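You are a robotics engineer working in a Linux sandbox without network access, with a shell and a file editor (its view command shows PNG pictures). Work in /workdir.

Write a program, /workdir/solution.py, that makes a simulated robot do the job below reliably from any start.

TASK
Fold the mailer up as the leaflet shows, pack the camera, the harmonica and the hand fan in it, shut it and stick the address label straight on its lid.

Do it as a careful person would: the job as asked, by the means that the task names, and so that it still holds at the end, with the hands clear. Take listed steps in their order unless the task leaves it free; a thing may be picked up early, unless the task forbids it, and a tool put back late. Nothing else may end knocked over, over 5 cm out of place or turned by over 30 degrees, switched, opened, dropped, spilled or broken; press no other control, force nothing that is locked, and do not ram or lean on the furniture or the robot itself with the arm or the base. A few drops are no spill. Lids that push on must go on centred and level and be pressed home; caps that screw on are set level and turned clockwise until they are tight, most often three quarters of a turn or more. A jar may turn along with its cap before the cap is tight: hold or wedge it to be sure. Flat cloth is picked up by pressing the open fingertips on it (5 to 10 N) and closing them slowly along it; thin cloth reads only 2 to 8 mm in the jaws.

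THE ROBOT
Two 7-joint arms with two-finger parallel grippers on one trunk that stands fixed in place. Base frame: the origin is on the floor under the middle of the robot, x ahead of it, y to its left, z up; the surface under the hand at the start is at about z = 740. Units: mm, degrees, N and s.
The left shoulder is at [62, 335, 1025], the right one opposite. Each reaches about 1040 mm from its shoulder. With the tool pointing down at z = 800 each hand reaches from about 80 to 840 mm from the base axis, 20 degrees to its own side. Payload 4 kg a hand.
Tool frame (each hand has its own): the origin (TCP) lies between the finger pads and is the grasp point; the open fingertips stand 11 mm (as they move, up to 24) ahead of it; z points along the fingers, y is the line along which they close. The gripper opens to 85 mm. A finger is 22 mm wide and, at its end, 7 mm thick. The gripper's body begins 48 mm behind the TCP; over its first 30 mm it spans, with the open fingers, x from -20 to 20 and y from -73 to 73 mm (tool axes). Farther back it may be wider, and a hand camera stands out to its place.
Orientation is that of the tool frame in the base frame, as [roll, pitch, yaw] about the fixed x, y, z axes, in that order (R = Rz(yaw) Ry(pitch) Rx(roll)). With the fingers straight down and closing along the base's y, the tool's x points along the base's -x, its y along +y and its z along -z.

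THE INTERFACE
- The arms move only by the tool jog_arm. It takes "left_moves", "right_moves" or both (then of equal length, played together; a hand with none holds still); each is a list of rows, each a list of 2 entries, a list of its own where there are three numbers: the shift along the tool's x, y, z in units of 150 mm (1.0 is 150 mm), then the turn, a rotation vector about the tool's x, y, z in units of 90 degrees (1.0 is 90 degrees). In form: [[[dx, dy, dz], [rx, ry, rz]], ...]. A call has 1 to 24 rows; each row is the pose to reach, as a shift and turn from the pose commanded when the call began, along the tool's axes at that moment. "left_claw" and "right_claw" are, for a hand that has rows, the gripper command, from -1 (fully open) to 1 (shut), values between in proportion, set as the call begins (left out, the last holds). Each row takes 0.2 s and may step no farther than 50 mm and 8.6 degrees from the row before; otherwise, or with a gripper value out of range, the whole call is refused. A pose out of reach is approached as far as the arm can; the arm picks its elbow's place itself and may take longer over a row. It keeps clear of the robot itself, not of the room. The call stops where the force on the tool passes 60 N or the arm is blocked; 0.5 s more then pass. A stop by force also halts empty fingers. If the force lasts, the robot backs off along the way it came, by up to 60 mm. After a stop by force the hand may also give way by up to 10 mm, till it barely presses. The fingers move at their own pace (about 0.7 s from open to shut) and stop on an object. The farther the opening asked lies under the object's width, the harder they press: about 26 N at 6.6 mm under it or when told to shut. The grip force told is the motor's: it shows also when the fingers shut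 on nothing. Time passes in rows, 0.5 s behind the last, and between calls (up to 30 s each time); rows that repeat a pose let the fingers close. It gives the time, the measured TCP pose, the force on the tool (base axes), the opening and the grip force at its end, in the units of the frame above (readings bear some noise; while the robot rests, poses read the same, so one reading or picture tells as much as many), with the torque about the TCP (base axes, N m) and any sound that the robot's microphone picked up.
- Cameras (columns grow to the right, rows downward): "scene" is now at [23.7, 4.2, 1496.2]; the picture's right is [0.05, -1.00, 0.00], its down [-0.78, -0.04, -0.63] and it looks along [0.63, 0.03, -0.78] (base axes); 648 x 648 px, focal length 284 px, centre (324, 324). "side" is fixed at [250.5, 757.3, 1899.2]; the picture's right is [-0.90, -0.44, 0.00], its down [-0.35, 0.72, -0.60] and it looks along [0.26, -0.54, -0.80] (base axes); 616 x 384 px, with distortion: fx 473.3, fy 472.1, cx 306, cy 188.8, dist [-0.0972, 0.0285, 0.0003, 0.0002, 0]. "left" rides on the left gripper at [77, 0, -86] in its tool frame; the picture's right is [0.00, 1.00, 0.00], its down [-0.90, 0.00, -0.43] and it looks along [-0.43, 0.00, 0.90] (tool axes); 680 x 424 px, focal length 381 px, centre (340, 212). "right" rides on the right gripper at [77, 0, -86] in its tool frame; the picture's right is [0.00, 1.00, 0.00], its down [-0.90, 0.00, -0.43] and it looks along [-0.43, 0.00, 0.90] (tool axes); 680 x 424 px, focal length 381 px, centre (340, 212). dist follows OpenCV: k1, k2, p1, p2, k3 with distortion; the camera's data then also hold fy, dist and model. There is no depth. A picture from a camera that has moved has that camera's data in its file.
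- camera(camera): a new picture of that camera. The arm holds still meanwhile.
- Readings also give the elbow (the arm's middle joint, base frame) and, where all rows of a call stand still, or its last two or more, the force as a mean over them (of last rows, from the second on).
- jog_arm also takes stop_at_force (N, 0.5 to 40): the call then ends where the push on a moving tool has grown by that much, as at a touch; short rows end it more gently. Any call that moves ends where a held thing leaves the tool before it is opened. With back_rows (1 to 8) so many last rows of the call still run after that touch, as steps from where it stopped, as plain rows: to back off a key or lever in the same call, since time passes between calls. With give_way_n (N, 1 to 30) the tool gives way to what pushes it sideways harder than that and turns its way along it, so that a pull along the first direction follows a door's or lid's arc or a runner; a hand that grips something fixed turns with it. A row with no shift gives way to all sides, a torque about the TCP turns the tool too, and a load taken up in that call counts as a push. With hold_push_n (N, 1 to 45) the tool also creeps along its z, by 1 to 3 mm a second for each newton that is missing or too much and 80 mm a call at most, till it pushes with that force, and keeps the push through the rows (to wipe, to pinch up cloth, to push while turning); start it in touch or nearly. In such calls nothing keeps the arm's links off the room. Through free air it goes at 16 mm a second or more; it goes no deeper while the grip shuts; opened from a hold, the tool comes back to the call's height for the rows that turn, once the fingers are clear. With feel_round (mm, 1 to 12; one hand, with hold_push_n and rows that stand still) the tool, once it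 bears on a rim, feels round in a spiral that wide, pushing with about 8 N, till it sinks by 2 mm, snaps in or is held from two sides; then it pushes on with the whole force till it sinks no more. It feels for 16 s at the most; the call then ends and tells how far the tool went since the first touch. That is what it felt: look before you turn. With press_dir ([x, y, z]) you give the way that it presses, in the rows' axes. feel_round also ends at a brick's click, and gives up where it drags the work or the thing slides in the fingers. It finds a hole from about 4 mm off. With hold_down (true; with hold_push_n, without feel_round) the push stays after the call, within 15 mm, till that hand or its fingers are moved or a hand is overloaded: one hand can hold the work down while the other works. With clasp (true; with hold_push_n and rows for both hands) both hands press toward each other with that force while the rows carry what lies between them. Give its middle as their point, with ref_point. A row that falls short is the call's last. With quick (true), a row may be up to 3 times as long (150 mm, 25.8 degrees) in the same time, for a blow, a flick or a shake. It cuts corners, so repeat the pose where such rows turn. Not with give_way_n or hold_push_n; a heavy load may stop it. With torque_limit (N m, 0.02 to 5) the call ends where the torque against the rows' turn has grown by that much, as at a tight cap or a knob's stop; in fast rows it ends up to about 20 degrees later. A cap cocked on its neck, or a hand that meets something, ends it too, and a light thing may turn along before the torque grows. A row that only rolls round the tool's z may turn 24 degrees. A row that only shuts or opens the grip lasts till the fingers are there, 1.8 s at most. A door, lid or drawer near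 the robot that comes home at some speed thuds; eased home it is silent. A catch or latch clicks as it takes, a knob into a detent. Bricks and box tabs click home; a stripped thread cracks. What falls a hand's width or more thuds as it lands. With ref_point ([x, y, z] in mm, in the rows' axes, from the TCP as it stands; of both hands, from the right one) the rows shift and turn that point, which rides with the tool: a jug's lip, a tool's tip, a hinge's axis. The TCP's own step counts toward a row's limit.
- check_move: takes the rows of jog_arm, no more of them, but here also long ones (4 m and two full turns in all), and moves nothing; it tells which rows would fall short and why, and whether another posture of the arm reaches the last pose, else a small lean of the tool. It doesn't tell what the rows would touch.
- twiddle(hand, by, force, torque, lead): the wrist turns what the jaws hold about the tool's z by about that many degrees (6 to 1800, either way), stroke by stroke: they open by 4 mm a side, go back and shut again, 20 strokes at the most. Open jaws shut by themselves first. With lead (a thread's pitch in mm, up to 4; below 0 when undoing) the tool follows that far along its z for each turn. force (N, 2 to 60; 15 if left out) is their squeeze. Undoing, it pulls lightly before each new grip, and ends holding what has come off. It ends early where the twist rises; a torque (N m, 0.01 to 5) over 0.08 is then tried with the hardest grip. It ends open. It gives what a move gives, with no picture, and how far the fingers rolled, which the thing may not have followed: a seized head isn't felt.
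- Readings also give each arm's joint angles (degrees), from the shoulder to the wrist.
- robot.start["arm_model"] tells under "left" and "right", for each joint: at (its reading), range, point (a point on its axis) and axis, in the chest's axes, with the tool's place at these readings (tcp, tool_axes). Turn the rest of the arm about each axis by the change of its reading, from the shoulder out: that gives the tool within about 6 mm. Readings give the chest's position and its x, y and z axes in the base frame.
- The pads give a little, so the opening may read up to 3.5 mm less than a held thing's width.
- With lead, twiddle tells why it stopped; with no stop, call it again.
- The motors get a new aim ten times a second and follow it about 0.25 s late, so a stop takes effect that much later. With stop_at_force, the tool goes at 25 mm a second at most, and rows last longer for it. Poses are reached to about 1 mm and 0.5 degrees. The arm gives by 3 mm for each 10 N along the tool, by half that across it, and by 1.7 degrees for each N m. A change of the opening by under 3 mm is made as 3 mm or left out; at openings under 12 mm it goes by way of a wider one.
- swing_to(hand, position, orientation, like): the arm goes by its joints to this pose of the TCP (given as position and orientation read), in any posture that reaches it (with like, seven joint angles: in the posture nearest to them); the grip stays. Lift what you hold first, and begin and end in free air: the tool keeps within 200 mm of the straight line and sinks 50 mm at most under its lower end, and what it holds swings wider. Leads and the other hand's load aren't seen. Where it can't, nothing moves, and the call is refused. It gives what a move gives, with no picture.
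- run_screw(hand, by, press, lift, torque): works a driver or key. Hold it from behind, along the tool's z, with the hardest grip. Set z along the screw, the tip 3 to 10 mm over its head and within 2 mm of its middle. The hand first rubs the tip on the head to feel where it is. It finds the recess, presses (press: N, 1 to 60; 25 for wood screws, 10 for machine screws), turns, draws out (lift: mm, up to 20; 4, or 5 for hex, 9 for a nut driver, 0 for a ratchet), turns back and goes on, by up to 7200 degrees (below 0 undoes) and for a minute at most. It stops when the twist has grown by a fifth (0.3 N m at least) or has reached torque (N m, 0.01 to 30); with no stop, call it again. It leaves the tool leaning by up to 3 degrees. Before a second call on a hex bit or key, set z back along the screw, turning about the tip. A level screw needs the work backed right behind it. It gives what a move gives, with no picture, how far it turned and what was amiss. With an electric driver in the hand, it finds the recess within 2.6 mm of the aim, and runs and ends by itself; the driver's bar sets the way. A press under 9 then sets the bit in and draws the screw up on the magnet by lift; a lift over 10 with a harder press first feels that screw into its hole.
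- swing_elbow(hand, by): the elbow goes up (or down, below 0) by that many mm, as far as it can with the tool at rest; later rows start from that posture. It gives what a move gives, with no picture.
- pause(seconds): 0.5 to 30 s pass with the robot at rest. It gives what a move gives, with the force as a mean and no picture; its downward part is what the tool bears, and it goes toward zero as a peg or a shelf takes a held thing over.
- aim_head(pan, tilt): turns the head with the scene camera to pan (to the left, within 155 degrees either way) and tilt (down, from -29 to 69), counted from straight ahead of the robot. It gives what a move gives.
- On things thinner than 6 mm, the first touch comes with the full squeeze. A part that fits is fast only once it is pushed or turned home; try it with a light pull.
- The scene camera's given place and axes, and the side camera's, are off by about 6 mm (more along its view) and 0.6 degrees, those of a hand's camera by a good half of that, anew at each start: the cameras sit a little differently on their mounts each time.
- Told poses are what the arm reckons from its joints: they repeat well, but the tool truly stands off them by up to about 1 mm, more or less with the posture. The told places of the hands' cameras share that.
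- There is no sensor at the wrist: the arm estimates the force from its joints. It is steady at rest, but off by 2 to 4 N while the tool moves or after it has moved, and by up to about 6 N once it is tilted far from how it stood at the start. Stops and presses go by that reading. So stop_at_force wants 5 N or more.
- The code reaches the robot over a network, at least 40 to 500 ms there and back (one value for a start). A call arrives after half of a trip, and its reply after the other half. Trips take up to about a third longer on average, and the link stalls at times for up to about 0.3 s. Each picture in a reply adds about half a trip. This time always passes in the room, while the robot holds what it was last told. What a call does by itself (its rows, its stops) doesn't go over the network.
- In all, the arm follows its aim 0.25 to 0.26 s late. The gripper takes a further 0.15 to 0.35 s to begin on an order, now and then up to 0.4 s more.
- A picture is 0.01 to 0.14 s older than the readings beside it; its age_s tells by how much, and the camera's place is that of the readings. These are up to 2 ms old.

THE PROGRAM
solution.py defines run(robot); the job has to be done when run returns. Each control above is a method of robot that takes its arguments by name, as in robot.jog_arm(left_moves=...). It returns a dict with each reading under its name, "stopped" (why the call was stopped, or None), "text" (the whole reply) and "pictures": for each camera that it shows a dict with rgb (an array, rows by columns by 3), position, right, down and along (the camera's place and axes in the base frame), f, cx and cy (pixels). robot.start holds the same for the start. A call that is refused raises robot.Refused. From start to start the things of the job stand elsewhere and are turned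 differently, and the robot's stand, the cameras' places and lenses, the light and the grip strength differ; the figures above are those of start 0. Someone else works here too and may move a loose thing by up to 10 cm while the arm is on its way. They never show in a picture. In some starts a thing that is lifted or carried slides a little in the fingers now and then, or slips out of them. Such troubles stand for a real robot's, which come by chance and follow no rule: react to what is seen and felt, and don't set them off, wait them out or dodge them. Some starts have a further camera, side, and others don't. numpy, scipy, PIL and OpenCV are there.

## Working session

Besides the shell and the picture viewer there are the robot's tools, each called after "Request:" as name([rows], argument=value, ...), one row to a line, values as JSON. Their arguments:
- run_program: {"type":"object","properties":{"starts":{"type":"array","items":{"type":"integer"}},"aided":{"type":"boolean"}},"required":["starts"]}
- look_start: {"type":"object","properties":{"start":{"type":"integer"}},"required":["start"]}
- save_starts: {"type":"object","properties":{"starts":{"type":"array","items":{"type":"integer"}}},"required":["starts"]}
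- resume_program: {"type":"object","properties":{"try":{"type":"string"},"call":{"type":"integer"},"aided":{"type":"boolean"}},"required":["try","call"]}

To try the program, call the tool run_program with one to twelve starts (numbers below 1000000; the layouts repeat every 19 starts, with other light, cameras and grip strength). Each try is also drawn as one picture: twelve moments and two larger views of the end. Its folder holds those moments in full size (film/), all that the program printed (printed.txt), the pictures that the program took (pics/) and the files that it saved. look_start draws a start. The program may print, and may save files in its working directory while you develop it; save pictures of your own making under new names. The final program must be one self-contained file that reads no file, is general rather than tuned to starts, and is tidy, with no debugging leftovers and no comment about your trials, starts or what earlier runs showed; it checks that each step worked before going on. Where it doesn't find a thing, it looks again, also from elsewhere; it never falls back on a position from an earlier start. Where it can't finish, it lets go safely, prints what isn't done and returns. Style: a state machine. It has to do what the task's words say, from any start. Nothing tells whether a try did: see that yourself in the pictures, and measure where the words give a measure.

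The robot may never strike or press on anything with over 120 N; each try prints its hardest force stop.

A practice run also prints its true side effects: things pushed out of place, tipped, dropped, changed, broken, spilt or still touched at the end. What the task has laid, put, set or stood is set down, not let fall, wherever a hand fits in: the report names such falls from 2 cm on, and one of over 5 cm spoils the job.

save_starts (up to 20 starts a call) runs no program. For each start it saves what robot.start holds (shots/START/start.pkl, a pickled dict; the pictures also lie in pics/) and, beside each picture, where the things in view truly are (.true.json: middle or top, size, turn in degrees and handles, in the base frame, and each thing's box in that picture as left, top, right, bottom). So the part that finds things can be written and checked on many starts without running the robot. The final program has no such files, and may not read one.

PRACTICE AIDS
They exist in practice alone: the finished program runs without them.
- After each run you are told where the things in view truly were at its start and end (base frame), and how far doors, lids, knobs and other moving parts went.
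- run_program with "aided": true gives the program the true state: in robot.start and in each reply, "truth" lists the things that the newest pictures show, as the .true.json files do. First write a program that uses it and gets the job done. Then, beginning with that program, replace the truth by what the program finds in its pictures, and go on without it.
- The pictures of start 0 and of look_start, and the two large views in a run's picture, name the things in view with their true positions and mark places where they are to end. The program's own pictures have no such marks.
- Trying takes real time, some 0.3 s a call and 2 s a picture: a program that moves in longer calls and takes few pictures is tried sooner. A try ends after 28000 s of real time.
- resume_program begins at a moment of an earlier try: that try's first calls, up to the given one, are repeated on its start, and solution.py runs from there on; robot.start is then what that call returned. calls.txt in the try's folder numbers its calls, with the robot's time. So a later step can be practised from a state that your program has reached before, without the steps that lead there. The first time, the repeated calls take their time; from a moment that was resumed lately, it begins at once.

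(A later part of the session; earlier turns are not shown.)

```bash
cd /workdir; cat src/e_job.py
```

```text
# ---------------------------------------------------------------------------------------------------- the job

# Where each item goes in the box: u, v, the height that it rests on, and the yaw of its length.
PACKING = {"camera": (3, 24, CARD, 0), "harmonica": (3, -33, CARD, 0), "hand fan": (-8, 0, CARD + 20, 90)}


def require(condition, complaint):
    if not condition:
        raise Trouble(complaint)


def apart(thing, other, period=360):
    """How far two places lie apart, with a degree counting as a millimetre."""
    return math.hypot(thing["x"] - other["x"], thing["y"] - other["y"], wrap(thing["yaw"] - other["yaw"], period))


class Job:
    """What is known of the things, and the action of each state."""

    def __init__(self, robot):
        self.arms = Arms(robot)
        self.eyes = Eyes(self.arms)
        self.mailer = self.label = self.spot = self.bare = self.hold = None
        self.items = {}
        self.holding = {}

    # ---- looking and holding

    def box(self, side=LEFT):
        return Frame.of(self.mailer, side)

    def park(self, *sides, height=150):
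        """Takes hands to their places beside the mailer, from where their cameras see it."""
        arms = self.arms
        goals = {side: Frame(self.mailer["x"], self.mailer["y"], 0, side).pose((-25, 215, 300), 0, 40, 90) for side in sides}
        away = {side: goal for side, goal in goals.items() if np.linalg.norm(goal[0] - arms.aim[side][0]) > 30}
        arms.travel(away, height, dict.fromkeys(away, 0))
        for side in filter(arms.wound_up, away):
            arms.travel({side: aside(side)}, 300)
            arms.swing(side, aside(side))
            arms.travel({side: goals[side]}, 300)

    def look(self, expected=None, hands=None):
        """Brings the mailer's place up to date, and the angles of creases that were worked since the last look."""
        expected = expected or {}
        hands = [side for side in HAND if side not in self.holding] if hands is None else hands
        self.park(*hands)
        views = [self.eyes.view(camera) for camera in ("scene", *(HAND[side] for side in hands))]
        self.mailer, _ = self.eyes.follow(views, {**self.mailer, **expected}, list(expected))

    def pinch(self, side, what):
        width = self.arms.grip(side, 0)
        self.holding[side] = what
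        require(1.5 < width < 5.5, f"the {what} is not in the fingers")

    def let_go(self, side, opening=45, distance=70):
        if self.holding.pop(side, None):
            self.arms.grip(side, opening)
            self.arms.back_off(side, distance)

    def hold_front(self, side, lean=15):
        """Pinches the front wall upright with that hand, which keeps the mailer from sliding."""
        if self.holding.get(side) == "front wall":
            return
        if self.holding.get(-side) == "front wall":
            self.let_go(-side)
            self.look()
        box, v, angle = self.box(side), 55 - (lean - 15) * 0.3, self.mailer["front"]
        self.arms.travel({side: pinch_front(box, v, angle, -10, lean)}, 110, {side: 40})
        self.arms.go(side, pinch_front(box, v, angle, 27, lean), step=15)
        self.pinch(side, "front wall")
        self.arms.go(side, pinch_front(box, v, 90, 27, lean), step=12, swing=5)
        self.mailer["front"] = 90.0

    def press(self, side, u, v, yaw, lean, toward, depth=8, drag=(0, 0, 0)):
        """Holds the flat mailer down with the fingertips, and takes the sideways strain out of the arm."""
        arms, box = self.arms, self.box(side)
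        above, near, down = (box.pose((u, v, z), yaw, lean, toward) for z in (40, 12, -depth))
        arms.travel({side: above}, 100, {side: 0})
        arms.go(side, near, down, step=6)
        strain = (arms.force(side) - box.way(drag)) * [1, 1, 0]
        arms.go(side, (down[0] + 0.5 * strain, down[1]), step=4)
        self.holding[side] = "base"

    def release(self, side):
        self.holding.pop(side)
        self.arms.lift(side, 25, step=12)
        self.arms.back_off(side, 50)

    def slide(self, side, spot):
        """Slides the mailer by the pinched front wall."""
        arms, box, goal = self.arms, self.box(), Frame.of(spot)
        position, axes = arms.aim[side]
        held = goal.place(box.local(position)), goal.axes @ box.axes.T @ axes
        arms.go(side, raised(arms.aim[side], 3), raised(held, 3), held, step=12, swing=3)
        self.mailer.update(spot)

    # ---- getting ready

    def search(self, find, sides, last=None):
        """Looks over the table with the hands' cameras, first where a thing was last seen, till it is found."""
        for side in sides:
            places = [(x, side * y) for y in (330, 120, 520) for x in (430, 640, 300)]
            for x, y in ([(last["x"], last["y"])] if last else []) + places:
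                self.arms.travel({side: over(side, np.array([x, y, TABLE + 300]), 20 * side, 85)}, 300, {side: 85})
                thing = find(self.table_view(side))
                if thing:
                    return thing
            self.arms.travel({side: aside(side)}, 300)
        return None

    def table_view(self, side):
        """A view from that hand in which the mailer is not taken for an item."""
        view = self.eyes.view(HAND[side])
        if self.mailer:
            view.hide(self.eyes.silhouette(view, mailer_shape(self.mailer)))
        return view

    def survey(self):
        """Finds the mailer, calibrates the cameras on it, and finds the label and the items."""
        arms, eyes = self.arms, self.eyes
        for side in (RIGHT, LEFT):
            if arms.wound_up(side):
                arms.swing(side, aside(side))
            arms.travel({side: aside(side)}, 300)
        views = [eyes.view("scene")]
        mailer = eyes.find_blank(views[0]) or self.search(eyes.find_blank, HAND)
        require(mailer, "the mailer was not found")
        x, y, _ = Frame.of(mailer).place((60, 0, 0))
        for point, yaw, toward in (((60, 200, 320), 170, 130), ((-60, 200, 320), 10, 90)):
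            goals = {side: Frame(min(x, 560), y, 0, side).pose(point, yaw, 35, toward) for side in HAND}
            arms.travel(goals, 300, dict.fromkeys(HAND, 0))
            views += [eyes.view(HAND[side]) for side in HAND]
        self.mailer, found = eyes.calibrate(views, mailer)
        require(found > 0.4, "the views of the mailer do not agree")
        self.label = eyes.find_label(views[0]) or self.search(eyes.find_label, [LEFT])
        require(self.label, "the label was not found")
        self.search(self.spy_items, [RIGHT])
        parts = [item_shape(name)(item)[0] for name, item in self.items.items()]
        self.bare = eyes.bare_table(views[0], parts + mailer_shape(self.mailer))

    def spy_items(self, view):
        """Notes the items that a view shows, and tells whether all are known."""
        found = {name: self.eyes.find_item(view, name) for name in ITEMS if name not in self.items}
        self.items.update({name: item for name, item in found.items() if item})
        return len(self.items) == len(ITEMS)

    def make_room(self):
        """Picks the spot to fold the mailer on, and sets aside the items that are in its way."""
        arms = self.arms
        self.spot = choose_spot(self.bare, self.mailer, self.label, self.items)
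        for name in in_the_way(self.items, self.mailer, self.spot):
            grasp = self.pick(name)
            x, y = free_place(self.bare, self.mailer, self.spot, self.items, name)
            goal = grasp[0] + [x - self.items[name]["x"], y - self.items[name]["y"], 0], grasp[1]
            arms.go(RIGHT, raised(grasp, 35), raised(goal, 35), step=25, carrying=True)
            self.set_down(name, goal, 30)
            arms.lift(RIGHT, 100)
            self.items[name].update(x=x, y=y)

    # ---- folding the box

    def raise_front(self):
        """Scoops up the front wall, slides the mailer to its spot by it, and creases it."""
        arms, side = self.arms, RIGHT if self.mailer["yaw"] > 30 else LEFT
        if self.mailer["front"] > 55:
            self.hold_front(side, lean=0)
        else:
            self.gather_front(side)
        self.park(-side)
        self.slide(side, self.spot)
        self.look({"front": 90.0})
        require(apart(self.mailer, self.spot) < 25, "the mailer did not follow the hand")
        box, held = self.box(side), arms.aim[side]
        angles = [*range(97, 133, 7), *range(124, 67, -8)]
        arms.go(side, *(box.swung(held, (-64, 0, CARD / 2), (0, angle - 90, 0)) for angle in angles))
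        self.mailer["front"] = 68.0

    def gather_front(self, side):
        """Gets a finger under the front wall and leads it up into the jaws, while the other hand holds the base."""
        arms = self.arms
        for _ in range(3):
            box, toward = self.box(side), 90 - max(0, -side * self.mailer["yaw"])
            arms.travel({-side: box.mirrored(-side).pose((35, -20, 40), toward + 90, 42, toward),
                         side: under_front(box, 0, 73, 6.5, height=45)}, 120, {side: 38, -side: 0})
            seen = self.mailer["front"] < 10 and self.eyes.find_blank(self.eyes.view("scene"))
            if not seen or apart(seen, self.mailer) < 6:
                break
            self.mailer = seen
            self.look()
        self.press(-side, 35, -20, toward + 90, 42, toward, depth=12, drag=(5, 0, 0))
        angle = self.mailer["front"]
        if angle < 10:
            arms.go(side, *(under_front(box, 0, 73, 6.5, height=height) for height in (6, -4)), step=6)
            arms.go(side, under_front(box, 0, 55.5, 6.5, height=-4), *(under_front(box, a, 55.5, 6.5) for a in (0, 6)), step=3)
            scoop = ((14, 55.5, 7), (22, 56, 9), (30, 57, 11), (38, 58, 12), (46, 59, 12))
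            arms.go(side, *(under_front(box, *key) for key in scoop), step=5)
            arms.go(side, under_front(box, 34, 70, 12), under_front(box, 26, 80, 12), step=15)
            angle = 17
        arms.grip(side, 60)
        lead = [(angle - 2, 76, 12)] + [(a, np.interp(a, [25, 55], [61, 65]), np.interp(a, [30, 55], [12, 3]))
                                        for a in np.linspace(angle - 2, 55, 5)]
        arms.go(side, *(under_front(box, *key, 60, 15) for key in lead), pinch_front(box, 35, 90), step=6)
        self.pinch(side, "front wall")
        self.mailer["front"] = 90.0
        self.release(-side)
        arms.back_off(-side, 100)

    def raise_back(self):
        """Tips the mailer to get a finger under the lid, and bends the back wall up by the lid."""
        arms = self.arms
        angle = max(17, self.mailer["back"] - 8)
        if angle == 17:
            self.hold_front(LEFT, lean=0)
            box, held = self.box(), arms.aim[LEFT]
            tipped = [box.swung(held, (0, 247, 0), (-roll, 0, 0)) for roll in (5, 10, 14)]
            arms.go(LEFT, *tipped, step=15)
            arms.travel({RIGHT: backed(behind_lid(self.box(RIGHT), angle), 85)}, 120, {RIGHT: 0})
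            arms.go(RIGHT, behind_lid(self.box(RIGHT), angle), step=20)
            arms.go(LEFT, *tipped[1::-1], held, step=12)
            self.let_go(LEFT, 40)
            self.press(LEFT, -10, 20, 0, 22, 140)
            self.look({"back": 17.0}, hands=[])
            box = self.box(RIGHT)
            arms.go(RIGHT, *(behind_lid(box, a) for a in [*range(24, 105, 8), *range(98, 25, -8)]))
            self.release(LEFT)
            angle = 26
        else:
            self.let_go(LEFT)
            arms.travel({RIGHT: behind_lid(self.box(RIGHT), angle, 200)}, 120, {RIGHT: 0})
            arms.go(RIGHT, behind_lid(self.box(RIGHT), angle), step=20)
        self.press(LEFT, -5, 182, 25, 35, 90)
        self.look({"back": angle + 15}, hands=[])
        box = self.box(RIGHT)
        arms.go(RIGHT, *(behind_lid(box, a) for a in [*np.arange(angle + 6, 105, 8), *np.linspace(110, 142, 6)]))
        arms.wait(2.5)
        arms.go(RIGHT, *(behind_lid(box, a) for a in range(134, 49, -6)), behind_lid(box, 48, 200))
        self.release(LEFT)
        self.look({"back": 65.0, "front": 68.0})
        require(self.mailer["back"] > 55, "the back wall does not stay up")

    def set_front(self):
        """Bends the front wall far over, so that it springs back to upright."""
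        arms = self.arms
        self.press(LEFT, 28, 0, 0, 40, 95)
        self.look(hands=[])
        box = self.box(RIGHT)
        start = min(50, self.mailer["front"] - 15)
        arms.travel({RIGHT: box.pose((-90, 190, 130), 180, 10, 120)}, 130, {RIGHT: 0})
        arms.travel({RIGHT: behind_front(box, start, 62)}, 130)
        arms.go(RIGHT, *(behind_front(box, angle) for angle in [*np.arange(start + 12, 143, 8), *range(145, 175, 3)]))
        arms.wait(2)
        arms.go(RIGHT, *(behind_front(box, angle) for angle in range(166, 75, -6)), behind_front(box, 76, 110))
        self.release(LEFT)
        arms.travel({RIGHT: box.pose((-40, 260, 150), 120, 30, 90)}, 150)
        self.look({"front": 90.0, ("front_ear", LEFT): -40.0, ("front_ear", RIGHT): -40.0})
        require(self.mailer["front"] > 78, "the front wall does not stay up")

    def fold_ears(self, side):
        """Folds that side's two ears far over, so that they spring back to square."""
        arms = self.arms
        self.hold_front(-side)
        box, wall = self.box(side), self.mailer["back"]
        if self.mailer["back_ear", side] < 60:
            arms.travel({side: backed(behind_back_ear(box, wall, 0, 18), 45)}, 150, {side: 0})
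            arms.go(side, behind_back_ear(box, wall, 0, 18), step=20)
            arms.go(side, *(behind_back_ear(box, wall, angle) for angle in [*range(0, 151, 10), *range(138, 50, -12)]),
                    behind_back_ear(box, wall, 54, 25))
        if self.mailer["front_ear", side] < 60:
            arms.travel({side: behind_front_ear(box, -60)}, 100, {side: 0})
            arms.go(side, *(behind_front_ear(box, angle) for angle in range(-50, 171, 11)))
            arms.wait(2)
            arms.go(side, *(behind_front_ear(box, angle) for angle in range(160, 60, -10)))
            arms.lift(side, 70)
        self.look({("back_ear", side): 80.0, ("front_ear", side): 90.0})
        require(min(self.mailer["back_ear", side], self.mailer["front_ear", side]) > 60, "an ear does not stay in")

    def raise_side(self, side):
        """Tips the mailer to get a finger under that side's wall, and bends it up."""
        arms = self.arms
        self.hold_front(-side)
        box, held = self.box(side), arms.aim[-side]
        pivot = 247 if self.mailer["outer", -side] < 15 else 104
        roll = math.degrees(math.asin(118 / (pivot + 247)))
        end = (pivot + 247) * cos(roll) - pivot
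        tipped = [box.swung(held, (0, -pivot, 0), (roll * share, 0, 0)) for share in (0.25, 0.5, 0.75, 1)]
        arms.travel({side: box.pose((0, end + 50, 140), 90, 55, 90)}, 150, {side: 0})
        arms.go(-side, *tipped, step=15, swing=4)
        arms.go(side, box.pose((0, end + 22, 76), 90, 55, 90), box.pose((0, end - 22, 60), 90, 55, 90), step=20)
< truncated lines 290-362 >
...=39, step=4, swing=3)
        arms.go(side, astride(28, 5, 38), grip=28, step=1)
        clicks = arms.clicks
        for opening in (18, 14, 14):
            arms.go(side, astride(opening, 5, 35), grip=opening, step=1)
            arms.go(side, astride(opening, 24, 26), step=1.5, swing=2)
            arms.go(side, astride(opening, opening - 11, 40), step=1, swing=1.3)
            if arms.clicks >= clicks + 2:
                break
        arms.grip(side, 40)
        arms.back_off(side, 70)

    def seat_walls(self):
        """Squares the box to the robot and presses the tops of both side walls home."""
        arms = self.arms
        self.hold_front(LEFT)
        self.slide(LEFT, closing_spot(self.spot, self.label))
        self.let_go(LEFT)
        self.look()
        for side in HAND:
            above, near, down = (self.box(side).pose((0, 99, z), 0, 0, 90) for z in (120, 76, 61))
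            arms.travel({side: above}, 120, {side: 0})
            arms.go(side, near, step=20)
            arms.go(side, down, step=4)
            arms.go(side, above)
            self.park(side)
        self.look({"lid": -15.0})

    # ---- packing

    def pick(self, name):
        """Grips an item with the right hand, following it if it is moved, and gives the pose of that grip."""
        arms, eyes, width = self.arms, self.eyes, ITEMS[name][1]
        item = self.items.get(name)
        for _ in range(5):
            item = item or self.search(lambda view: eyes.find_item(view, name), [RIGHT], self.items.get(name))
            require(item, f"the {name} was not found")
            yaw = gripping_yaw(item)
            point = Frame(item["x"], item["y"], yaw).place((-40, 0, 130))
            arms.travel({RIGHT: over(RIGHT, point, yaw, 85)}, 130, {RIGHT: 85})
            self.items[name], item = item, eyes.find_item(self.table_view(RIGHT), name)
            if item and apart(item, self.items[name], 180) < 15:
                break
        else:
            raise Trouble(f"the {name} does not stay where it was seen")
        self.items[name], grasp = item, gripping(item, width)
        arms.go(RIGHT, raised(grasp, 60), raised(grasp, 32), grip=min(85, width + 36))
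        require(not arms.go(RIGHT, grasp, step=10, stop_at_force=14), f"the fingers came down on the {name}")
        self.holding[RIGHT] = name
        require(abs(arms.grip(RIGHT, 0) - width) < 6, f"the {name} is not in the fingers")
        return grasp

    def set_down(self, name, pose, margin):
        """Lowers an item till it bears, at about that pose, and opens the fingers by a margin."""
        arms = self.arms
        arms.go(RIGHT, raised(pose, 14), step=20, carrying=True)
        arms.go(RIGHT, raised(pose, -6), step=4, carrying=True, stop_at_force=7)
        require(abs(arms.opening(RIGHT) - ITEMS[name][1]) < 6, f"the {name} slipped from the fingers")
        require(arms.pose(RIGHT)[0][2] < pose[0][2] + 8, f"the {name} does not go all the way down")
        arms.grip(RIGHT, arms.opening(RIGHT) + margin)
        del self.holding[RIGHT]

    def pack(self, name):
        """Carries an item in over the right wall, in front of the lid's wing, and sets it down in its place."""
        arms, box, reach = self.arms, self.box(RIGHT), tip_reach(ITEMS[name][1])
        position, axes = self.pick(name)
        u, v, rest, yaw = PACKING[name]
        lean, clearance = math.degrees(math.atan2(axes[2, 0], -axes[2, 2])), position[2] + reach * axes[2, 2] - TABLE

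        def at(u, v, z):
            return box.pose((u, -v, z + clearance), yaw, lean, yaw, (0, 0, reach))

        gate, above = at(u - 45, -250, 105), [at(u - 20, v, 105), at(u, v, 80)]
        arms.lift(RIGHT, 50, carrying=True)
        arms.travel({RIGHT: gate}, 80, carrying=True)
        arms.go(RIGHT, *above, carrying=True)
        self.set_down(name, at(u, v, rest), 9)
        arms.go(RIGHT, *above[::-1], gate)
        self.look()

    # ---- shutting

    def hold_flap(self, side):
        """Pinches the tuck flap, stands the lid upright by it and presses the box on the table."""
        if self.holding.get(side) == "tuck flap":
            return
        arms = self.arms
        if -side in self.holding:
            self.let_go(-side, 60)
            self.park(-side, height=300)
            self.look({"lid": -8.0})
        box, lid, flap = self.box(side), self.mailer["lid"], self.mailer["flap"]
        arms.travel({side: pinch_flap(box, lid, flap, depth=-15)}, 300, {side: 70})
        arms.go(side, pinch_flap(box, lid, flap), step=15)
        self.pinch(side, "tuck flap")
        arms.go(side, *(pinch_flap(box, lid * share, flap * share) for share in np.linspace(1, 0, 4)))
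        for _ in range(4):
            arms.lift(side, -2)
            if arms.force(side)[2] > 8:
                break
        self.mailer.update(lid=0.0, flap=0.0)

    def fold_wing(self, side):
        """Folds that side's wing far over, so that it springs back to square."""
        arms = self.arms
        self.hold_flap(-side)
        box = self.box(side)

        def push(angle, gap=0):
            return box.touch(outside("wing", 208, 137, back=90, wing=angle), 25, 60, np.interp(angle, [40, 165], [85, 125]), gap)

        arms.travel({side: backed(push(0, 16), 45)}, 150, {side: 0})
        arms.go(side, push(0, 16), step=20)
        arms.go(side, *(push(angle) for angle in range(0, 171, 10)))
        arms.wait(2)
        arms.go(side, *(push(angle) for angle in range(160, 60, -10)))
        arms.back_off(side, 80)
        self.look({("wing", side): 95.0})
        require(self.mailer["wing", side] > 84, "a wing does not stay in")

    def fold_flap(self):
        side = next(iter(self.holding), RIGHT)
        self.hold_flap(side)
        box = self.box(side)
        self.arms.go(side, *(pinch_flap(box, -flap / 4, flap) for flap in [*range(0, 101, 10), *range(90, 45, -10)]))
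        self.let_go(side, 40, distance=50)
        self.arms.go(side, *(pinch_flap(box, -flap / 4, flap, depth=-35) for flap in range(50, -1, -10)))
        self.park(side, height=300)
        self.look({"flap": 45.0, "lid": -10.0})
        require(self.mailer["flap"] > 25, "the tuck flap does not stay folded")

    def shut_lid(self):
        """The open left hand spans flap and lid and leads them in, against a right finger behind the back wall."""
        arms, box, opening = self.arms, self.box(), 68
        near_tip = (0, opening / 2, tip_reach(opening))
        lid, flap = self.mailer["lid"], self.mailer["flap"]

        def stop(gap):
            return self.box(RIGHT).touch(outside("back", 112, 0, back=90), 90, 60, 62, gap)

        def span(lid, flap, radius=47, gap=0):
            spot, normal = outside("flap", 257.3 + radius, 0, back=90, lid=lid, flap=flap)
            spot = spot + gap * normal
            on_lid, lid_normal = outside("lid", 200, 0, back=90, lid=lid)
            clear = (lean for lean in range(40) if (spot + opening * np.array([cos(lean), 0, sin(lean)]) - on_lid) @ lid_normal > 0)
            return box.pose(spot, 90, next(clear, 0) if lid > 35 else 0, 180, near_tip)

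        def on_top(z, u=-75):
            return box.pose((u, 0, z), 90, 0, 180, near_tip)

        arms.travel({RIGHT: backed(stop(25), 170)}, 120, {RIGHT: 0})
        arms.go(RIGHT, stop(25))
        arms.travel({LEFT: span(lid, flap, 40, 25)}, 290, {LEFT: opening})
        arms.go(LEFT, span(lid, flap, 40), step=10)
        arms.go(LEFT, *(span(*key) for key in np.linspace((lid, flap, 40), (25, 62, 45), 9)))
        arms.go(RIGHT, stop(6), stop(-1), step=6)
        arms.go(LEFT, *(span(*key) for key in np.linspace((25, 62), (45, 95), 9)))
        arms.go(LEFT, *(span(*key) for key in np.linspace((45, 95), (52, 115), 6)))
        arms.go(LEFT, span(56, 114), span(60, 112), span(64, 110))
        arms.go(LEFT, span(68, 107, 39), span(72, 104, 31), span(76, 101, 23))
        arms.go(LEFT, on_top(88, -70), on_top(80), on_top(70), step=3)
        arms.move({LEFT: [on_top(90)], RIGHT: [stop(25)]}, step=4)
        arms.move({LEFT: [on_top(180)], RIGHT: [backed(stop(25), 150)]})
        self.look({"lid": 90.0, "flap": 90.0})
        require(self.mailer["lid"] > 79 and self.mailer["flap"] > 70, "the lid does not stay shut")
        self.mailer.update(lid=90.0, flap=90.0)

    # ---- labelling

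    def peel_label(self):
        """Pinches a corner of the label's free edge, folds it up and peels the label off its feeder from there."""
        arms, eyes = self.arms, self.eyes
        for _ in range(4):
            point = Frame.of(self.label).place((-60, -15, FEEDER_TOP + 110))
            arms.travel({LEFT: over(LEFT, point, 20, 85)}, 200, {LEFT: 85})
            seen = eyes.find_label(eyes.view("left")) or self.search(eyes.find_label, [LEFT], self.label)
            require(seen, "the label was not found")
            moved, self.label = apart(seen, self.label), seen
            if moved < 15:
                break
        feeder = Frame.of(self.label)
        slant, steepest = peeling_angles(feeder)
        along = LABEL[0] / 2 - 19 + 11 * sin(slant)

        def at(middle, tab):
            point = (15 - 30 * cos(middle) - (along - 15) * cos(tab), 24, FEEDER_TOP + 30 * sin(middle) + (along - 15) * sin(tab))
            return pinch_tab(feeder, point, min(tab, steepest), slant)

        astride = pinch_tab(feeder, (-along - 1, 24, FEEDER_TOP + 1), 12, slant)
        arms.travel({LEFT: backed(astride, 55)}, 170, {LEFT: 22})
        require(not arms.go(LEFT, astride, step=12, stop_at_force=8), "the fingers met the feeder")
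        arms.grip(LEFT, 0)
        self.holding[LEFT] = "label"
        arms.go(LEFT, *(at(0, tab) for tab in range(20, 91, 10)), carrying=True)
        arms.go(LEFT, *(at(middle, 90) for middle in (5, 10, 20, 35, 50, 65)), step=3, carrying=True)
        arms.go(LEFT, raised(at(65, 90), 65), step=3, carrying=True)
        arms.go(LEFT, pinch_tab(self.box(), (10, 24, 200), 90, slant), step=25, carrying=True)
        hold = {"along": along, "across": 24.0, "slant": slant}
        self.park(RIGHT)
        self.hold, found = eyes.fit([eyes.view("right"), eyes.view("scene")], "label", held_label_shape(arms.pose(LEFT)),
                                    hold, {"along": 5, "across": 5, "slant": 6})
        require(found > 0.3, "the label is not in the fingers")

    def stick_label(self):
        """Lays the label on the lid from its far edge on, and presses it down all over."""
        arms, box, hold = self.arms, self.box(), self.hold

        def leaning(slack, angle, slope):
            """The label leans on its far edge at an angle and sags by some slack, with the pinched part at a slope."""
            chord = hold["along"] + LABEL[0] / 2 - slack
            point = (LABEL[0] / 2 - chord * cos(angle), hold["across"], LID_TOP + chord * sin(angle))
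            return pinch_tab(box, point, slope, hold["slant"])

        def dab(v, z):
            return self.box(RIGHT).pose((33, v, LID_TOP + z), 0, 30, 80)

        arms.go(LEFT, raised(leaning(0, 63, 56), 25), step=15, carrying=True)
        arms.go(LEFT, *(leaning(*key) for key in ((-2, 63, 56), (-1, 52, 60), (3, 44, 72), (9, 38, 82), (17, 30, 90))), step=3)
        arms.travel({RIGHT: dab(40, 35)}, 150, {RIGHT: 0})
        arms.go(RIGHT, dab(40, 12), dab(40, 1), dab(40, 12), dab(8, 12), dab(8, 1), step=4)
        del self.holding[LEFT]
        arms.grip(LEFT, 12)
        arms.back_off(LEFT, 60, step=6)
        self.park(LEFT, height=200)
        arms.go(RIGHT, dab(8, 30), step=10)
        for u in (31, 10, -10, -31):
            spots = [self.box(RIGHT).pose((u, v, LID_TOP + z)) for v in (-40, -14, 14, 40) for z in (12, 3, -4, -4, 12)]
            arms.go(RIGHT, *spots)
        arms.lift(RIGHT, 60)
        self.look({"lid": 90.0})
        views = [self.eyes.view(camera) for camera in CAMERAS]
        place = {name: self.mailer[name] for name in ("x", "y", "yaw")}
        self.label, found = self.eyes.fit(views, "label", block_shape(*LABEL, LID_TOP, LID_TOP), place, {"x": 15, "y": 15, "yaw": 8})
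        require(found > 0.3, "the label is not flat on the lid")
        require(abs(self.label["yaw"] - place["yaw"]) < 6, "the label is not straight")

    # ---- trouble

    def recover(self):
        """Lets go of everything, draws the hands clear and looks at the mailer anew."""
        arms = self.arms
        for side in HAND:
            arms.aim[side] = arms.pose(side)
            if self.holding.pop(side, "base") != "base":
                arms.grip(side, min(85, arms.opening(side) + 30))
            arms.back_off(side, 70, step=20)
        if self.mailer:
            self.park(*HAND, height=300)
            self.look({name: self.mailer[name] for name in FOLDS})


# Each state's action, what it is applied to, and the state that follows once its check is passed.
STATES = {
    "find the things": (Job.survey, (), "make room"),
    "make room": (Job.make_room, (), "raise the front wall"),
    "raise the front wall": (Job.raise_front, (), "raise the back wall"),
    "raise the back wall": (Job.raise_back, (), "set the front wall upright"),
    "set the front wall upright": (Job.set_front, (), "fold the right ears in"),
    "fold the right ears in": (Job.fold_ears, (RIGHT,), "fold the left ears in"),
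    "fold the left ears in": (Job.fold_ears, (LEFT,), "raise the left wall"),
    "raise the left wall": (Job.raise_side, (LEFT,), "raise the right wall"),
    "raise the right wall": (Job.raise_side, (RIGHT,), "lock the left wall"),
    "lock the left wall": (Job.lock_side, (LEFT,), "lock the right wall"),
    "lock the right wall": (Job.lock_side, (RIGHT,), "press the walls home"),
    "press the walls home": (Job.seat_walls, (), "pack the camera"),
    "pack the camera": (Job.pack, ("camera",), "pack the harmonica"),
    "pack the harmonica": (Job.pack, ("harmonica",), "pack the hand fan"),
    "pack the hand fan": (Job.pack, ("hand fan",), "fold the right wing"),
    "fold the right wing": (Job.fold_wing, (RIGHT,), "fold the left wing"),
    "fold the left wing": (Job.fold_wing, (LEFT,), "fold the tuck flap"),
    "fold the tuck flap": (Job.fold_flap, (), "shut the lid"),
    "shut the lid": (Job.shut_lid, (), "peel the label"),
    "peel the label": (Job.peel_label, (), "stick the label on"),
    "stick the label on": (Job.stick_label, (), None),
}
TRIES = 3


def run(robot):
    job, state, failures = Job(robot), next(iter(STATES)), Counter()
    while state:
        action, arguments, following = STATES[state]
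        try:
            action(job, *arguments)
            state = following
        except Trouble as trouble:
            failures[state] += 1
            try:
                job.recover()
            except Trouble:
                failures[state] += 1
            if failures[state] >= TRIES:
                undone = list(STATES)[list(STATES).index(state):]
                print(f"Stopped because {trouble}. Not done: {', '.join(undone)}.")
                return
```

```bash
cd /workdir; sed -n 283,368p src/e_job.py; cat dev/b.py; cat dev/st.sh; cat dev/lg.py; cat dev/ed.py
```

```text
        pivot = 247 if self.mailer["outer", -side] < 15 else 104
        roll = math.degrees(math.asin(118 / (pivot + 247)))
        end = (pivot + 247) * cos(roll) - pivot
        tipped = [box.swung(held, (0, -pivot, 0), (roll * share, 0, 0)) for share in (0.25, 0.5, 0.75, 1)]
        arms.travel({side: box.pose((0, end + 50, 140), 90, 55, 90)}, 150, {side: 0})
        arms.go(-side, *tipped, step=15, swing=4)
        arms.go(side, box.pose((0, end + 22, 76), 90, 55, 90), box.pose((0, end - 22, 60), 90, 55, 90), step=20)
        arms.move({-side: [*tipped[2::-1], held], side: [behind_side(box, 35)]}, step=8, swing=3)
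        arms.go(side, *(behind_side(box, angle) for angle in range(40, 91, 5)))
        arms.wait(1)
        arms.go(side, *(behind_side(box, angle) for angle in range(82, 33, -8)))
        arms.back_off(side, 60)
        self.look({("outer", side): 44.0})
        require(self.mailer["outer", side] > 36, "a side wall does not stay up")

    def hold_lid(self, side):
        """Pinches the lid and pulls the back wall upright by it, pressing the mailer on the table."""
        arms = self.arms
        self.hold_front(-side)
        box, wall = self.box(side), self.mailer["back"]
        resting = {"back": wall, "lid": self.mailer["lid"]}

        def held(angle, sink=0):
            return raised(pinch_lid(box, back=angle, lid=min(0, 82 - angle)), -sink)

        arms.travel({side: pinch_lid(box, -25, **resting)}, 200, {side: 60})
        arms.go(side, pinch_lid(box, **resting), step=15)
        self.pinch(side, "lid")
        arms.go(side, *(held(angle) for angle in np.linspace(wall, 95, 7)))
        for sink in range(4, 13, 2):
            arms.go(side, held(95, sink))
            if arms.force(side)[2] > 18:
                break
        arms.go(side, held(101, sink), step=3)
        self.mailer.update(back=90.0, lid=-8.0)
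        self.let_go(-side)

    def lock_side(self, side):
        """Rolls that side's inner wall in till its tabs click home; the first while the back wall is held upright."""
        arms = self.arms
        if self.mailer["inner", -side] < 70:
            if side in self.holding or self.holding.get(-side) != "lid":
                self.hold_lid(-side)
        else:
            self.hold_front(-side, lean=38)
            if self.holding.get(side) == "lid":
                arms.go(side, *(pinch_lid(self.box(side), back=90, lid=lid) for lid in (-20, -27, -34, -41, -34, -26, -20)))
                self.let_go(side, 60)
        self.look({"lid": -12.0, "back": 90.0})
        self.roll_in(side)
        self.look({("outer", side): 90.0, ("top", side): 90.0, ("inner", side): 90.0})
        require(min(self.mailer[panel, side] for panel in ("outer", "top", "inner")) > 70, "an inner wall is not locked")
        self.mailer.update({(panel, side): 90.0 for panel in ("outer", "top", "inner", "front_ear", "back_ear")})

    def roll_in(self, side):
        arms, box = self.arms, self.box(side)

        def behind(bend):
            spot = outside("inner", -20, 179.2 + np.interp(bend, [0, 90], [49, 46]), outer=91, top=bend / 2, inner=bend / 2)
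            lean, toward = np.interp(bend, [20, 60], [17, 8]), np.interp(bend, [20, 60], [115, 180])
            return box.pose(spot[0], 0, lean, toward, (0, -35.3, tip_reach(56)))

        def astride(opening, rock, depth):
            toward = 180 + math.degrees(math.atan2(rock, 8))
            return box.pose((-20, 105, 70), 0, math.hypot(8, rock), toward, (0, opening / 2, tip_reach(opening) - depth))

        start = behind_side(box, min(33, self.mailer["outer", side] - 9))
        arms.travel({side: backed(start, 50)}, 150, {side: 0})
        arms.go(side, start, step=25)
        arms.go(side, *(behind_side(box, angle) for angle in range(40, 91, 5)),
                *(behind_side(box, 90, yaw) for yaw in range(82, -1, -8)))
        arms.grip(side, 56)
        arms.go(side, *(behind(bend) for bend in range(30, 91, 10)), step=8)
        for bend, outer in ((14, 112), (28, 107), (40, 105.5), (52, 105.5)):
            radius = np.interp(bend, [0, 90], [42, 33])
            v, z = 96.3 - radius * cos(bend) - 1.5 * sin(bend), 72.1 - radius * sin(bend) + 1.5 * cos(bend)
            opening = outer - v
            arms.go(side, box.pose((-20, v, z), 0, 8, 180, (0, -opening / 2, tip_reach(opening))), grip=opening, step=4)
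            require(arms.force(side)[2] < 22, "an inner wall jams")
        arms.go(side, astride(39, 5, 40), grip=39, step=4, swing=3)
        arms.go(side, astride(28, 5, 38), grip=28, step=1)
        clicks = arms.clicks
        for opening in (18, 14, 14):
            arms.go(side, astride(opening, 5, 35), grip=opening, step=1)
            arms.go(side, astride(opening, 24, 26), step=1.5, swing=2)
            arms.go(side, astride(opening, opening - 11, 40), step=1, swing=1.3)
"""python3 dev/b.py [run state-prefix [nth]] [stop=state]  : dev build"""
import sys,glob,pickle,base64,zlib,os
a=[x for x in sys.argv[1:] if '=' not in x]; o=dict(x.split('=') for x in sys.argv[1:] if '=' in x)
src='\n'.join(open(f).read().rstrip('\n')+'\n\n' for f in sorted(glob.glob('/workdir/src/*.py'))).rstrip('\n')+'\n'
if a==['final']: open('/workdir/solution.py','w').write(src); sys.exit()
extra=''
if a:
    d=glob.glob(f'/workdir/runs/{a[0]}*')[0]
    C=[c for c in (pickle.load(open(f,'rb')) for f in sorted(glob.glob(d+'/ck_*.pkl'))) if c['state'].startswith(a[1])]
    c=C[int(a[2]) if len(a)>2 else 0]; print('resume',os.path.basename(d),'call',c['calls'],c['state'])
    extra+='RESUME=%r\n'%base64.b64encode(zlib.compress(pickle.dumps(c)))
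extra+='TRIES=%s\n'%o.get('tries',3)
if o.get('tries')=='1': extra+='Job.recover=lambda s:None\n'
if 'stop' in o: extra+='STOP=%r\n'%o['stop']
if 'x' in o: extra+=open('/workdir/dev/'+o['x']+'.py').read()+'\n'
open('/workdir/solution.py','w').write(src+open('/workdir/dev/hooks.py').read()+'\n'+extra+open('/workdir/dev/hooks2.py').read())
#!/bin/bash
# st.sh RUN "state prefix" count names [offset]
d=$(ls -d /workdir/runs/$1* | head -1); n=$(grep -a "^$2" $d/out.txt | head -1 | sed 's/.*#\([0-9]*\).*/\1/'); n=$((n+${5:-0}))
python3 /workdir/dev/lg.py $1 $((n+1)) $((n+$3)) "$4" | sed 's/address label/lab/; s/; the commanded.*//; s/ jog / /'
"""python3 dev/lg.py run from to : log in the mailer's frame"""
import sys,json,glob,pickle
MOCK=1
for f in ('a_base','b_arms'): exec(open(f'/workdir/src/{f}.py').read())
exec(open('/workdir/dev/hooks.py').read())
d=glob.glob(f'/workdir/runs/{sys.argv[1]}*')[0]; a,b=int(sys.argv[2]),int(sys.argv[3]); want=sys.argv[4].split(',') if len(sys.argv)>4 else None
m=None; prev={}; R_={}
for l in open(d+'/log.jsonl'):
    e=json.loads(l)
    if e['control']=='look': m={(k if isinstance(k,str) else tuple(k)):v for k,v in e['after']}; continue
    if m is None and e['n']>=a:
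        m=[c['job']['mailer'] for c in (pickle.load(open(f,'rb')) for f in sorted(glob.glob(d+'/ck_*.pkl'))) if c['calls']<e['n']][-1]
    o=[]; R_.update(e); e={**R_,'truth':e.get('truth',[])}
    if 'left_position' not in e or 'right_position' not in e: continue
    for s,h in HAND.items():
        p=np.array(e[h+'_position']); R=Rotation.from_euler('xyz',e[h+'_orientation'],degrees=True).as_matrix(); w=e[h+'_grip_width']; f=np.array(e[h+'_contact_force'])
        if m and (h not in prev or np.abs(prev[h]-np.r_[p,w,f]).max()>1.5):
            B=Frame.of(m); o.append('%s(%.0f %.0f %.0f) w%.1f f(%.0f %.0f %.0f)'%(h[0].upper(),*B.local(p+R[:,2]*tip_reach(min(w,85))),w,*(f@B.axes)))
        prev[h]=np.r_[p,w,f]
    if not a<=e['n']<=b or e['control']=='camera': continue
    T={t['name']:t for t in e.get('truth',[])}
    if 'mailer' in T and m: o.append('M(%.0f %.0f %.0f %.0f)'%(*Frame.of(m).local(T['mailer']['centre']),wrap(T['mailer']['yaw']+90-m['yaw'])))
    o+=['%s=%.0f'%(short(KEY[n]),t['now']) for n,t in T.items() if n in KEY and (not want or short(KEY[n]) in want)]
    o+=['%s(%.0f %.0f %.0f %.0f)'%(n,*Frame.of(m).local(t['centre']),wrap(t['yaw']-m['yaw'])) for n,t in T.items() if want and n in want and n not in KEY]
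    print(e['n'],e['control'][:3],*o,*e['heard'],e['stopped'] or '',*e['short'])
    if e['n']>=b: break
def sub(f,a,b,n=1):
    s=open(f).read(); assert s.count(a)>=1,(f,a); assert n==0 or s.count(a)==n,(f,a,s.count(a)); open(f,'w').write(s.replace(a,b))
def between(f,a,b,new):
    s=open(f).read(); i=s.index(a); j=s.index(b,i); open(f,'w').write(s[:i]+new+s[j:])
A,B,C,D,J=['/workdir/src/%s.py'%n for n in ('a_base','b_arms','c_eyes','d_poses','e_job')]
```

```bash
cd /workdir; ls; ls runs 2>/dev/null | tail -20; ls dev; cat dev/off.py; cat dev/tail.py 2>/dev/null
```

```text
dev
pics
runs
shots
solution.py
src
start0
tools_dump.py
v
064_start18
065_start18
066_start18
067_start18
068_start18
069_start18
070_start18
071_start10
071_start16
071_start2
071_start7
072_start16
073_start7
074_start16
075_start0
075_start11
075_start13
075_start3
075_start4
075_start8
b.py
b.sh
clear.py
dbg.py
dry.py
dry_all.py
e1.py
e2.py
e3.py
e4.py
e5.py
e6.py
e7.py
ed.py
edge0.py
geo.py
hooks.py
hooks2.py
jt.py
jt2.py
kin.py
last.sh
lay.py
layouts.py
lg.py
lib0.py
mock.py
mont.py
motion.py
moved.py
off.py
r.py
r_full.py
r_pack.py
s1.py
s2.py
s3.py
side.py
st.sh
t_blank.py
t_cal.py
t_grid.py
t_item.py
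t_items.py
t_lab.py
t_plan.py
x.py
import sys,pickle,time,glob,json,os
from PIL import Image
MOCK=1
for f in ('a_base','b_arms','c_eyes'): exec(open(f'/workdir/src/{f}.py').read())
exec(open('/workdir/dev/hooks.py').read())
def pic(f):
    d=json.load(open(f[:-4]+'.json')); d['rgb']=np.array(Image.open(f).convert('RGB')); return d
def load(run):
    """pictures that the program took, each with the log entry of its call"""
    d=glob.glob(f'/workdir/runs/{run}')[0]; L=[json.loads(l) for l in open(d+'/log.jsonl')]
    R={}
    for e in L:
        R.update({k:v for k,v in e.items() if k[:5] in('left_','right')}); e.update(R)
    cams=[e for e in L if e['control']=='camera']; F=[f for f in sorted(glob.glob(d+'/pics/*.png'),key=lambda f:int(os.path.basename(f).split('_')[0])) if '/000_' not in f]
    F=[f for f in F if os.path.exists(f[:-4]+'.json')]
    for e,f in zip(cams,F[-len(cams):]): e['file']=f; assert e['camera'] in f,(f,e['camera'])
    return cams,L
def view(e): v=View(e['camera'],pic(e['file'])); v.rgb=pic(e['file'])['rgb']; return v
def draw(eyes,v,parts,k=1,kind='card'):
    im=cv2.resize(v.rgb,None,fx=k,fy=k,interpolation=cv2.INTER_CUBIC)
    P=[v.project(p,eyes.mounts) for p in parts]; w,n=v.rim_points(P)
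    if len(w):
        p=w@np.vstack(P); g=v.rim_gaps(kind,p,n,5)
        for q,gg in zip(p,g): cv2.circle(im,tuple(np.rint((q+.5)*k-.5).astype(int).tolist()),1,(255,0,0) if not np.isfinite(gg) else (255,255,0) if abs(gg)>1.5 else (0,0,255),-1)
    return im
def sheet(ims,cols=2,out='/workdir/v/a.png'):
    h=max(i.shape[0] for i in ims); w=max(i.shape[1] for i in ims); W=np.zeros((h*((len(ims)+cols-1)//cols),w*cols,3),np.uint8)
    for j,i in enumerate(ims): W[j//cols*h:j//cols*h+i.shape[0],j%cols*w:j%cols*w+i.shape[1]]=i
    Image.fromarray(W).save(out)
CENT={'mailer':(0,0),'mailer back wall':(98.6,0),'mailer front wall':(-98.1,0),'mailer lid':(195.4,0),'mailer tuck flap':(288.6,0)}
for sd,sg in (('left',1),('right',-1)):
    for n,(u,v) in {'back ear':(97.2,128.9),'front ear':(-97.2,128.9),'inner wall':(0,213.2),'lid wing':(196,118.4),'outer wall':(0,137.9),'wall top':(0,175.9)}.items(): CENT[f'mailer {sd} {n}']=(u,sg*v)
def true_flat(T):
    flat=[t for n,t in T.items() if n in CENT and t['centre'][2]<742.5]
    A=np.array([CENT[t['name']] for t in flat],float); c=np.array([t['centre'][:2] for t in flat],float)
    za=(A-A.mean(0))@[1,1j]; zc=(c-c.mean(0))@[1,1j]; w=(zc*za.conj()).sum(); w/=abs(w)
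    o=c.mean(0)@[1,1j]-w*(A.mean(0)@[1,1j])
    return o.real,o.imag,np.degrees(np.angle(w))
def calibrated(cams):
    V=[view(e) for e in cams[:5]]; e=Eyes(None); m=e.find_blank(V[0]); m,q=e.calibrate(V,m); return e,m,q,V

def checkpoint(run,n):
    C=[pickle.load(open(f,'rb')) for f in sorted(glob.glob(f'/workdir/runs/{run}/ck_*.pkl'))]
    c=[c for c in C if c['calls']<=n][-1]; e=Eyes(None); e.mounts=c['mounts']; return e,c['job']
def hand_of(e,h): return np.array(e[h+'_position']),Rotation.from_euler('xyz',e[h+'_orientation'],degrees=True).as_matrix()
def seen(eyes,e):
    v=view(e)
    if e['camera']!='scene': v.hide(eyes.silhouette(v,finger_shape(hand_of(e,e['camera']),e[e['camera']+'_grip_width'])))
    return v
def as_dict(pairs): return {(k if isinstance(k,str) else tuple(k)):v for k,v in pairs}
```

```bash
cd /workdir; cat dev/hooks.py dev/hooks2.py; echo ------; bash dev/st.sh 075_start8 "stick the" 24 "address label"; echo; bash dev/st.sh 075_start0 "stick the" 24 "address label"
```

```text
# ---- development hooks
import json,pickle
MOCK='MOCK' in globals()
LOG=None if MOCK else open('log.jsonl','w')
SH={'mailer ':'','left ':'L','right ':'R','front ':'f','back ':'b','inner wall':'in','outer wall':'out','wall top':'top','lid wing':'wing','tuck flap':'tuck'}
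KEY={'mailer front wall':'front','mailer back wall':'back','mailer lid':'lid','mailer tuck flap':'flap'}
for _s,_n in HAND.items():
    for _k,_v in {'front ear':'front_ear','back ear':'back_ear','lid wing':'wing','outer wall':'outer','wall top':'top','inner wall':'inner'}.items(): KEY[f'mailer {_n} {_k}']=(_v,_s)
TRUE={}; CALLS=[0]
_call=Arms.call
def _logged(self,control,**k):
    r=_call(self,control,**k); CALLS[0]+=1
    if control!='camera': TRUE.clear()
    TRUE.update({t['name']:t for t in r.get('truth',[])})
    if LOG:
        LOG.write(json.dumps({'n':CALLS[0],'control':control,'camera':k.get('camera'),**{a:b for a,b in r.items() if a not in('pictures','arm_model','text')},'heard':re.findall(r"heard:.*",r['text']),'short':re.findall(r".*short by.*",r['text']),
            'pos':r['pictures'][k['camera']]['position'] if control=='camera' else None},default=lambda o:o.tolist())+'\n'); LOG.flush()
    return r
Arms.call=_logged
def short(k): return k if isinstance(k,str) else 'RL'[k[1]>0]+k[0].replace('_ear','E').replace('front','f').replace('back','b')
def compare(m):
    o=[]
    if 'mailer' in TRUE:
        t=TRUE['mailer']; o.append('err %.0f %.0f %.0f'%(m['x']-t['centre'][0],m['y']-t['centre'][1],wrap(m['yaw']-t['yaw']-90)))
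    for k in FOLDS:
        t=[TRUE[n]['now'] for n in KEY if KEY[n]==k and n in TRUE]
        if t and abs(t[0]-m[k])>3: o.append('%s=%.0f(%.0f)'%(short(k),m[k],t[0]))
        elif abs(m[k])>4 and abs(m[k]-90)>4: o.append('%s=%.0f'%(short(k),m[k]))
    return '[%.0f %.0f %.1f] '%(m['x'],m['y'],m['yaw'])+' '.join(o)


# ---- development hooks on the job
import base64,zlib,traceback,time
RESUME=globals().get('RESUME'); STOP=globals().get('STOP')
_look=Job.look
def _seen(self,expected=None,hands=None):
    before=dict(self.mailer); _look(self,expected,hands)
    if LOG: LOG.write(json.dumps({'n':CALLS[0],'control':'look','before':[[k,v] for k,v in before.items()],'expected':[[k,v] for k,v in (expected or {}).items()],'after':[[k,v] for k,v in self.mailer.items()]})+'\n')
    print('  #%d'%CALLS[0],compare(self.mailer))
Job.look=_seen
def _snapshot(job):
    return dict(job={k:v for k,v in vars(job).items() if k not in('arms','eyes')},mounts=job.eyes.mounts,aim=job.arms.aim,calls=CALLS[0])
def _wrapped(state,action):
    def f(job,*a):
        print('%s #%d t%.0f'%(state,CALLS[0],job.arms.reading['t']))
        pickle.dump({**_snapshot(job),'state':state},open('ck_%04d.pkl'%CALLS[0],'wb'))
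        if state==STOP: raise SystemExit
        try: return action(job,*a)
        except Trouble as t: print('  TROUBLE #%d'%CALLS[0],t); FAILS.append('%s: %s'%(state,str(t)[:70])); raise
    return f
FAILS=[]
for _k,_v in list(STATES.items()): STATES[_k]=(_wrapped(_k,_v[0]),*_v[1:])
_init=Job.__init__
def _resumed(self,robot):
    _init(self,robot)
    if RESUME:
        d=pickle.loads(zlib.decompress(base64.b64decode(RESUME)))
        vars(self).update(d['job']); self.eyes.mounts=d['mounts']; self.arms.aim=d['aim']; CALLS[0]=d['calls']
        for k in list(STATES):
            if k==d['state']: break
            STATES[k]=STATES.pop(k)
Job.__init__=_resumed
_run=run
def run(robot):
    import builtins,io
    out=open('out.txt','w'); p=builtins.print; last=[]
    def quiet(*a,**k): p(*a,**k,file=out); out.flush(); last.append(' '.join(map(str,a)))
    globals()['print']=quiet
    try: _run(robot)
    except SystemExit: pass
    except Exception: quiet(traceback.format_exc()[-700:])
    p('\n'.join(l[:130] if l.startswith('Stopped') else l for l in last[-2:])[-800:]); p('FAILS',FAILS)
------
395 L(6 26 174) w0.3 f(3 0 -1) M(1 -0 1 -1) lab(25 2 137 -95) 
396 L(-15 26 114) w0.3 f(2 -0 -0) M(1 -0 1 -1) lab(2 2 95 -90) 
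397 L(-15 26 107) w0.3 f(3 -0 1) M(1 -0 1 -1) lab(1 2 91 -90) 
398 R(32 -40 107) w0.0 f(-1 1 0) M(1 -0 1 -1) lab(1 2 91 -90) 
399 R(33 -7 75) w0.0 f(-0 3 4) M(1 -0 1 -1) lab(1 2 91 -90) 
400 L(-15 26 107) w11.9 f(3 -2 1) M(1 -0 1 -1) lab(1 1 91 -89) 
401 L(-14 77 139) w11.9 f(2 -1 -0) R(34 -7 75) w0.0 f(1 4 5) M(1 -0 1 -1) lab(2 10 72 -100) 
402 L(-23 216 300) w0.0 f(2 -2 -1) M(1 -0 1 -1) lab(2 10 72 -100) 
403 R(32 -8 102) w0.0 f(-1 2 0) M(1 -0 1 -1) lab(2 10 72 -100) 
404 L(-23 216 300) w0.0 f(4 -1 0) R(31 -39 84) w0.0 f(1 0 2) M(1 -0 1 -1) lab(3 10 70 -100) 
405 R(10 -39 83) w0.0 f(-1 1 1) M(1 -0 1 -1) lab(3 10 70 -100) 
406 L(-23 216 300) w0.0 f(1 -1 2) R(-11 -39 84) w0.0 f(0 1 0) M(1 -0 1 -1) lab(3 10 70 -100) 
407 R(-32 -39 84) w0.0 f(-1 -2 2) M(1 -0 1 -1) lab(3 10 70 -100) 
408 R(-31 -39 144) w0.0 f(2 2 0) M(1 -0 1 -1) lab(3 10 70 -100) 
409 R(-28 -214 300) w0.0 f(1 4 1) M(1 -0 1 -1) lab(3 10 70 -100) 
416 L(-24 261 354) w0.0 f(2 1 0) M(1 -1 1 -0) lab(3 9 70 -99) 
417 R(-28 -258 354) w0.0 f(0 5 -1) M(1 -1 1 -0) lab(3 9 70 -99) 
418 L(-24 215 301) w0.0 f(4 0 0) R(-27 -214 300) w0.0 f(0 3 -1) M(1 -1 1 -0) lab(3 9 70 -99) 

361 L(7 25 171) w0.5 f(-2 2 -3) M(-1 1 1 -1) lab(25 3 136 -95) 
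362 L(-12 25 112) w0.5 f(-3 0 -2) M(-1 1 1 -1) lab(5 4 95 -90) 
363 L(-12 26 105) w0.5 f(-2 2 -2) M(-1 1 1 -1) lab(3 4 91 -90) 
364 R(32 -39 107) w0.0 f(2 -0 -1) M(-1 1 1 -1) lab(3 4 91 -90) 
365 R(33 -8 75) w0.0 f(-0 -1 3) M(-1 1 1 -1) lab(3 4 91 -90) 
366 L(-12 25 105) w12.0 f(-2 1 -3) M(-1 1 1 -1) lab(3 4 91 -90) 
367 L(-12 79 130) w12.0 f(0 1 -2) M(-1 1 1 -1) lab(6 11 81 -98) 
368 L(-22 216 300) w0.0 f(-0 -0 -2) M(-1 1 1 -1) lab(5 10 79 -98) 
369 R(33 -8 102) w0.0 f(1 -0 -0) M(-1 1 1 -1) lab(4 9 71 -98) 
370 L(-22 216 300) w0.0 f(1 0 -0) R(31 -40 84) w0.0 f(-0 0 -2) M(-1 1 1 -1) lab(4 10 70 -98) 
371 L(-22 216 300) w0.0 f(0 1 -2) R(10 -40 84) w0.0 f(-0 0 -0) M(-1 1 1 -1) lab(4 10 70 -98) 
372 R(-10 -39 84) w0.0 f(1 0 -1) M(-1 1 1 -1) lab(4 10 70 -98) 
373 R(-31 -39 85) w0.0 f(0 0 -1) M(-1 1 1 -1) lab(4 10 70 -98) 
374 R(-31 -40 144) w0.0 f(0 0 -1) M(-1 1 1 -1) lab(4 10 70 -98) 
375 L(-22 215 300) w0.0 f(-2 1 -1) R(-28 -215 301) w0.0 f(2 0 -1) M(-1 1 1 -1) lab(4 10 70 -98) 
382 L(-21 261 354) w0.0 f(0 0 -1) M(-1 1 1 -1) lab(4 10 70 -98) 
383 R(-30 -260 354) w0.0 f(1 -0 -1) M(-1 1 1 -1) lab(4 10 70 -98) 
384 L(-22 216 299) w0.0 f(-1 1 -1) R(-28 -215 301) w0.0 f(1 0 -1) M(-1 1 1 -1) lab(4 10 70 -98) 
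```

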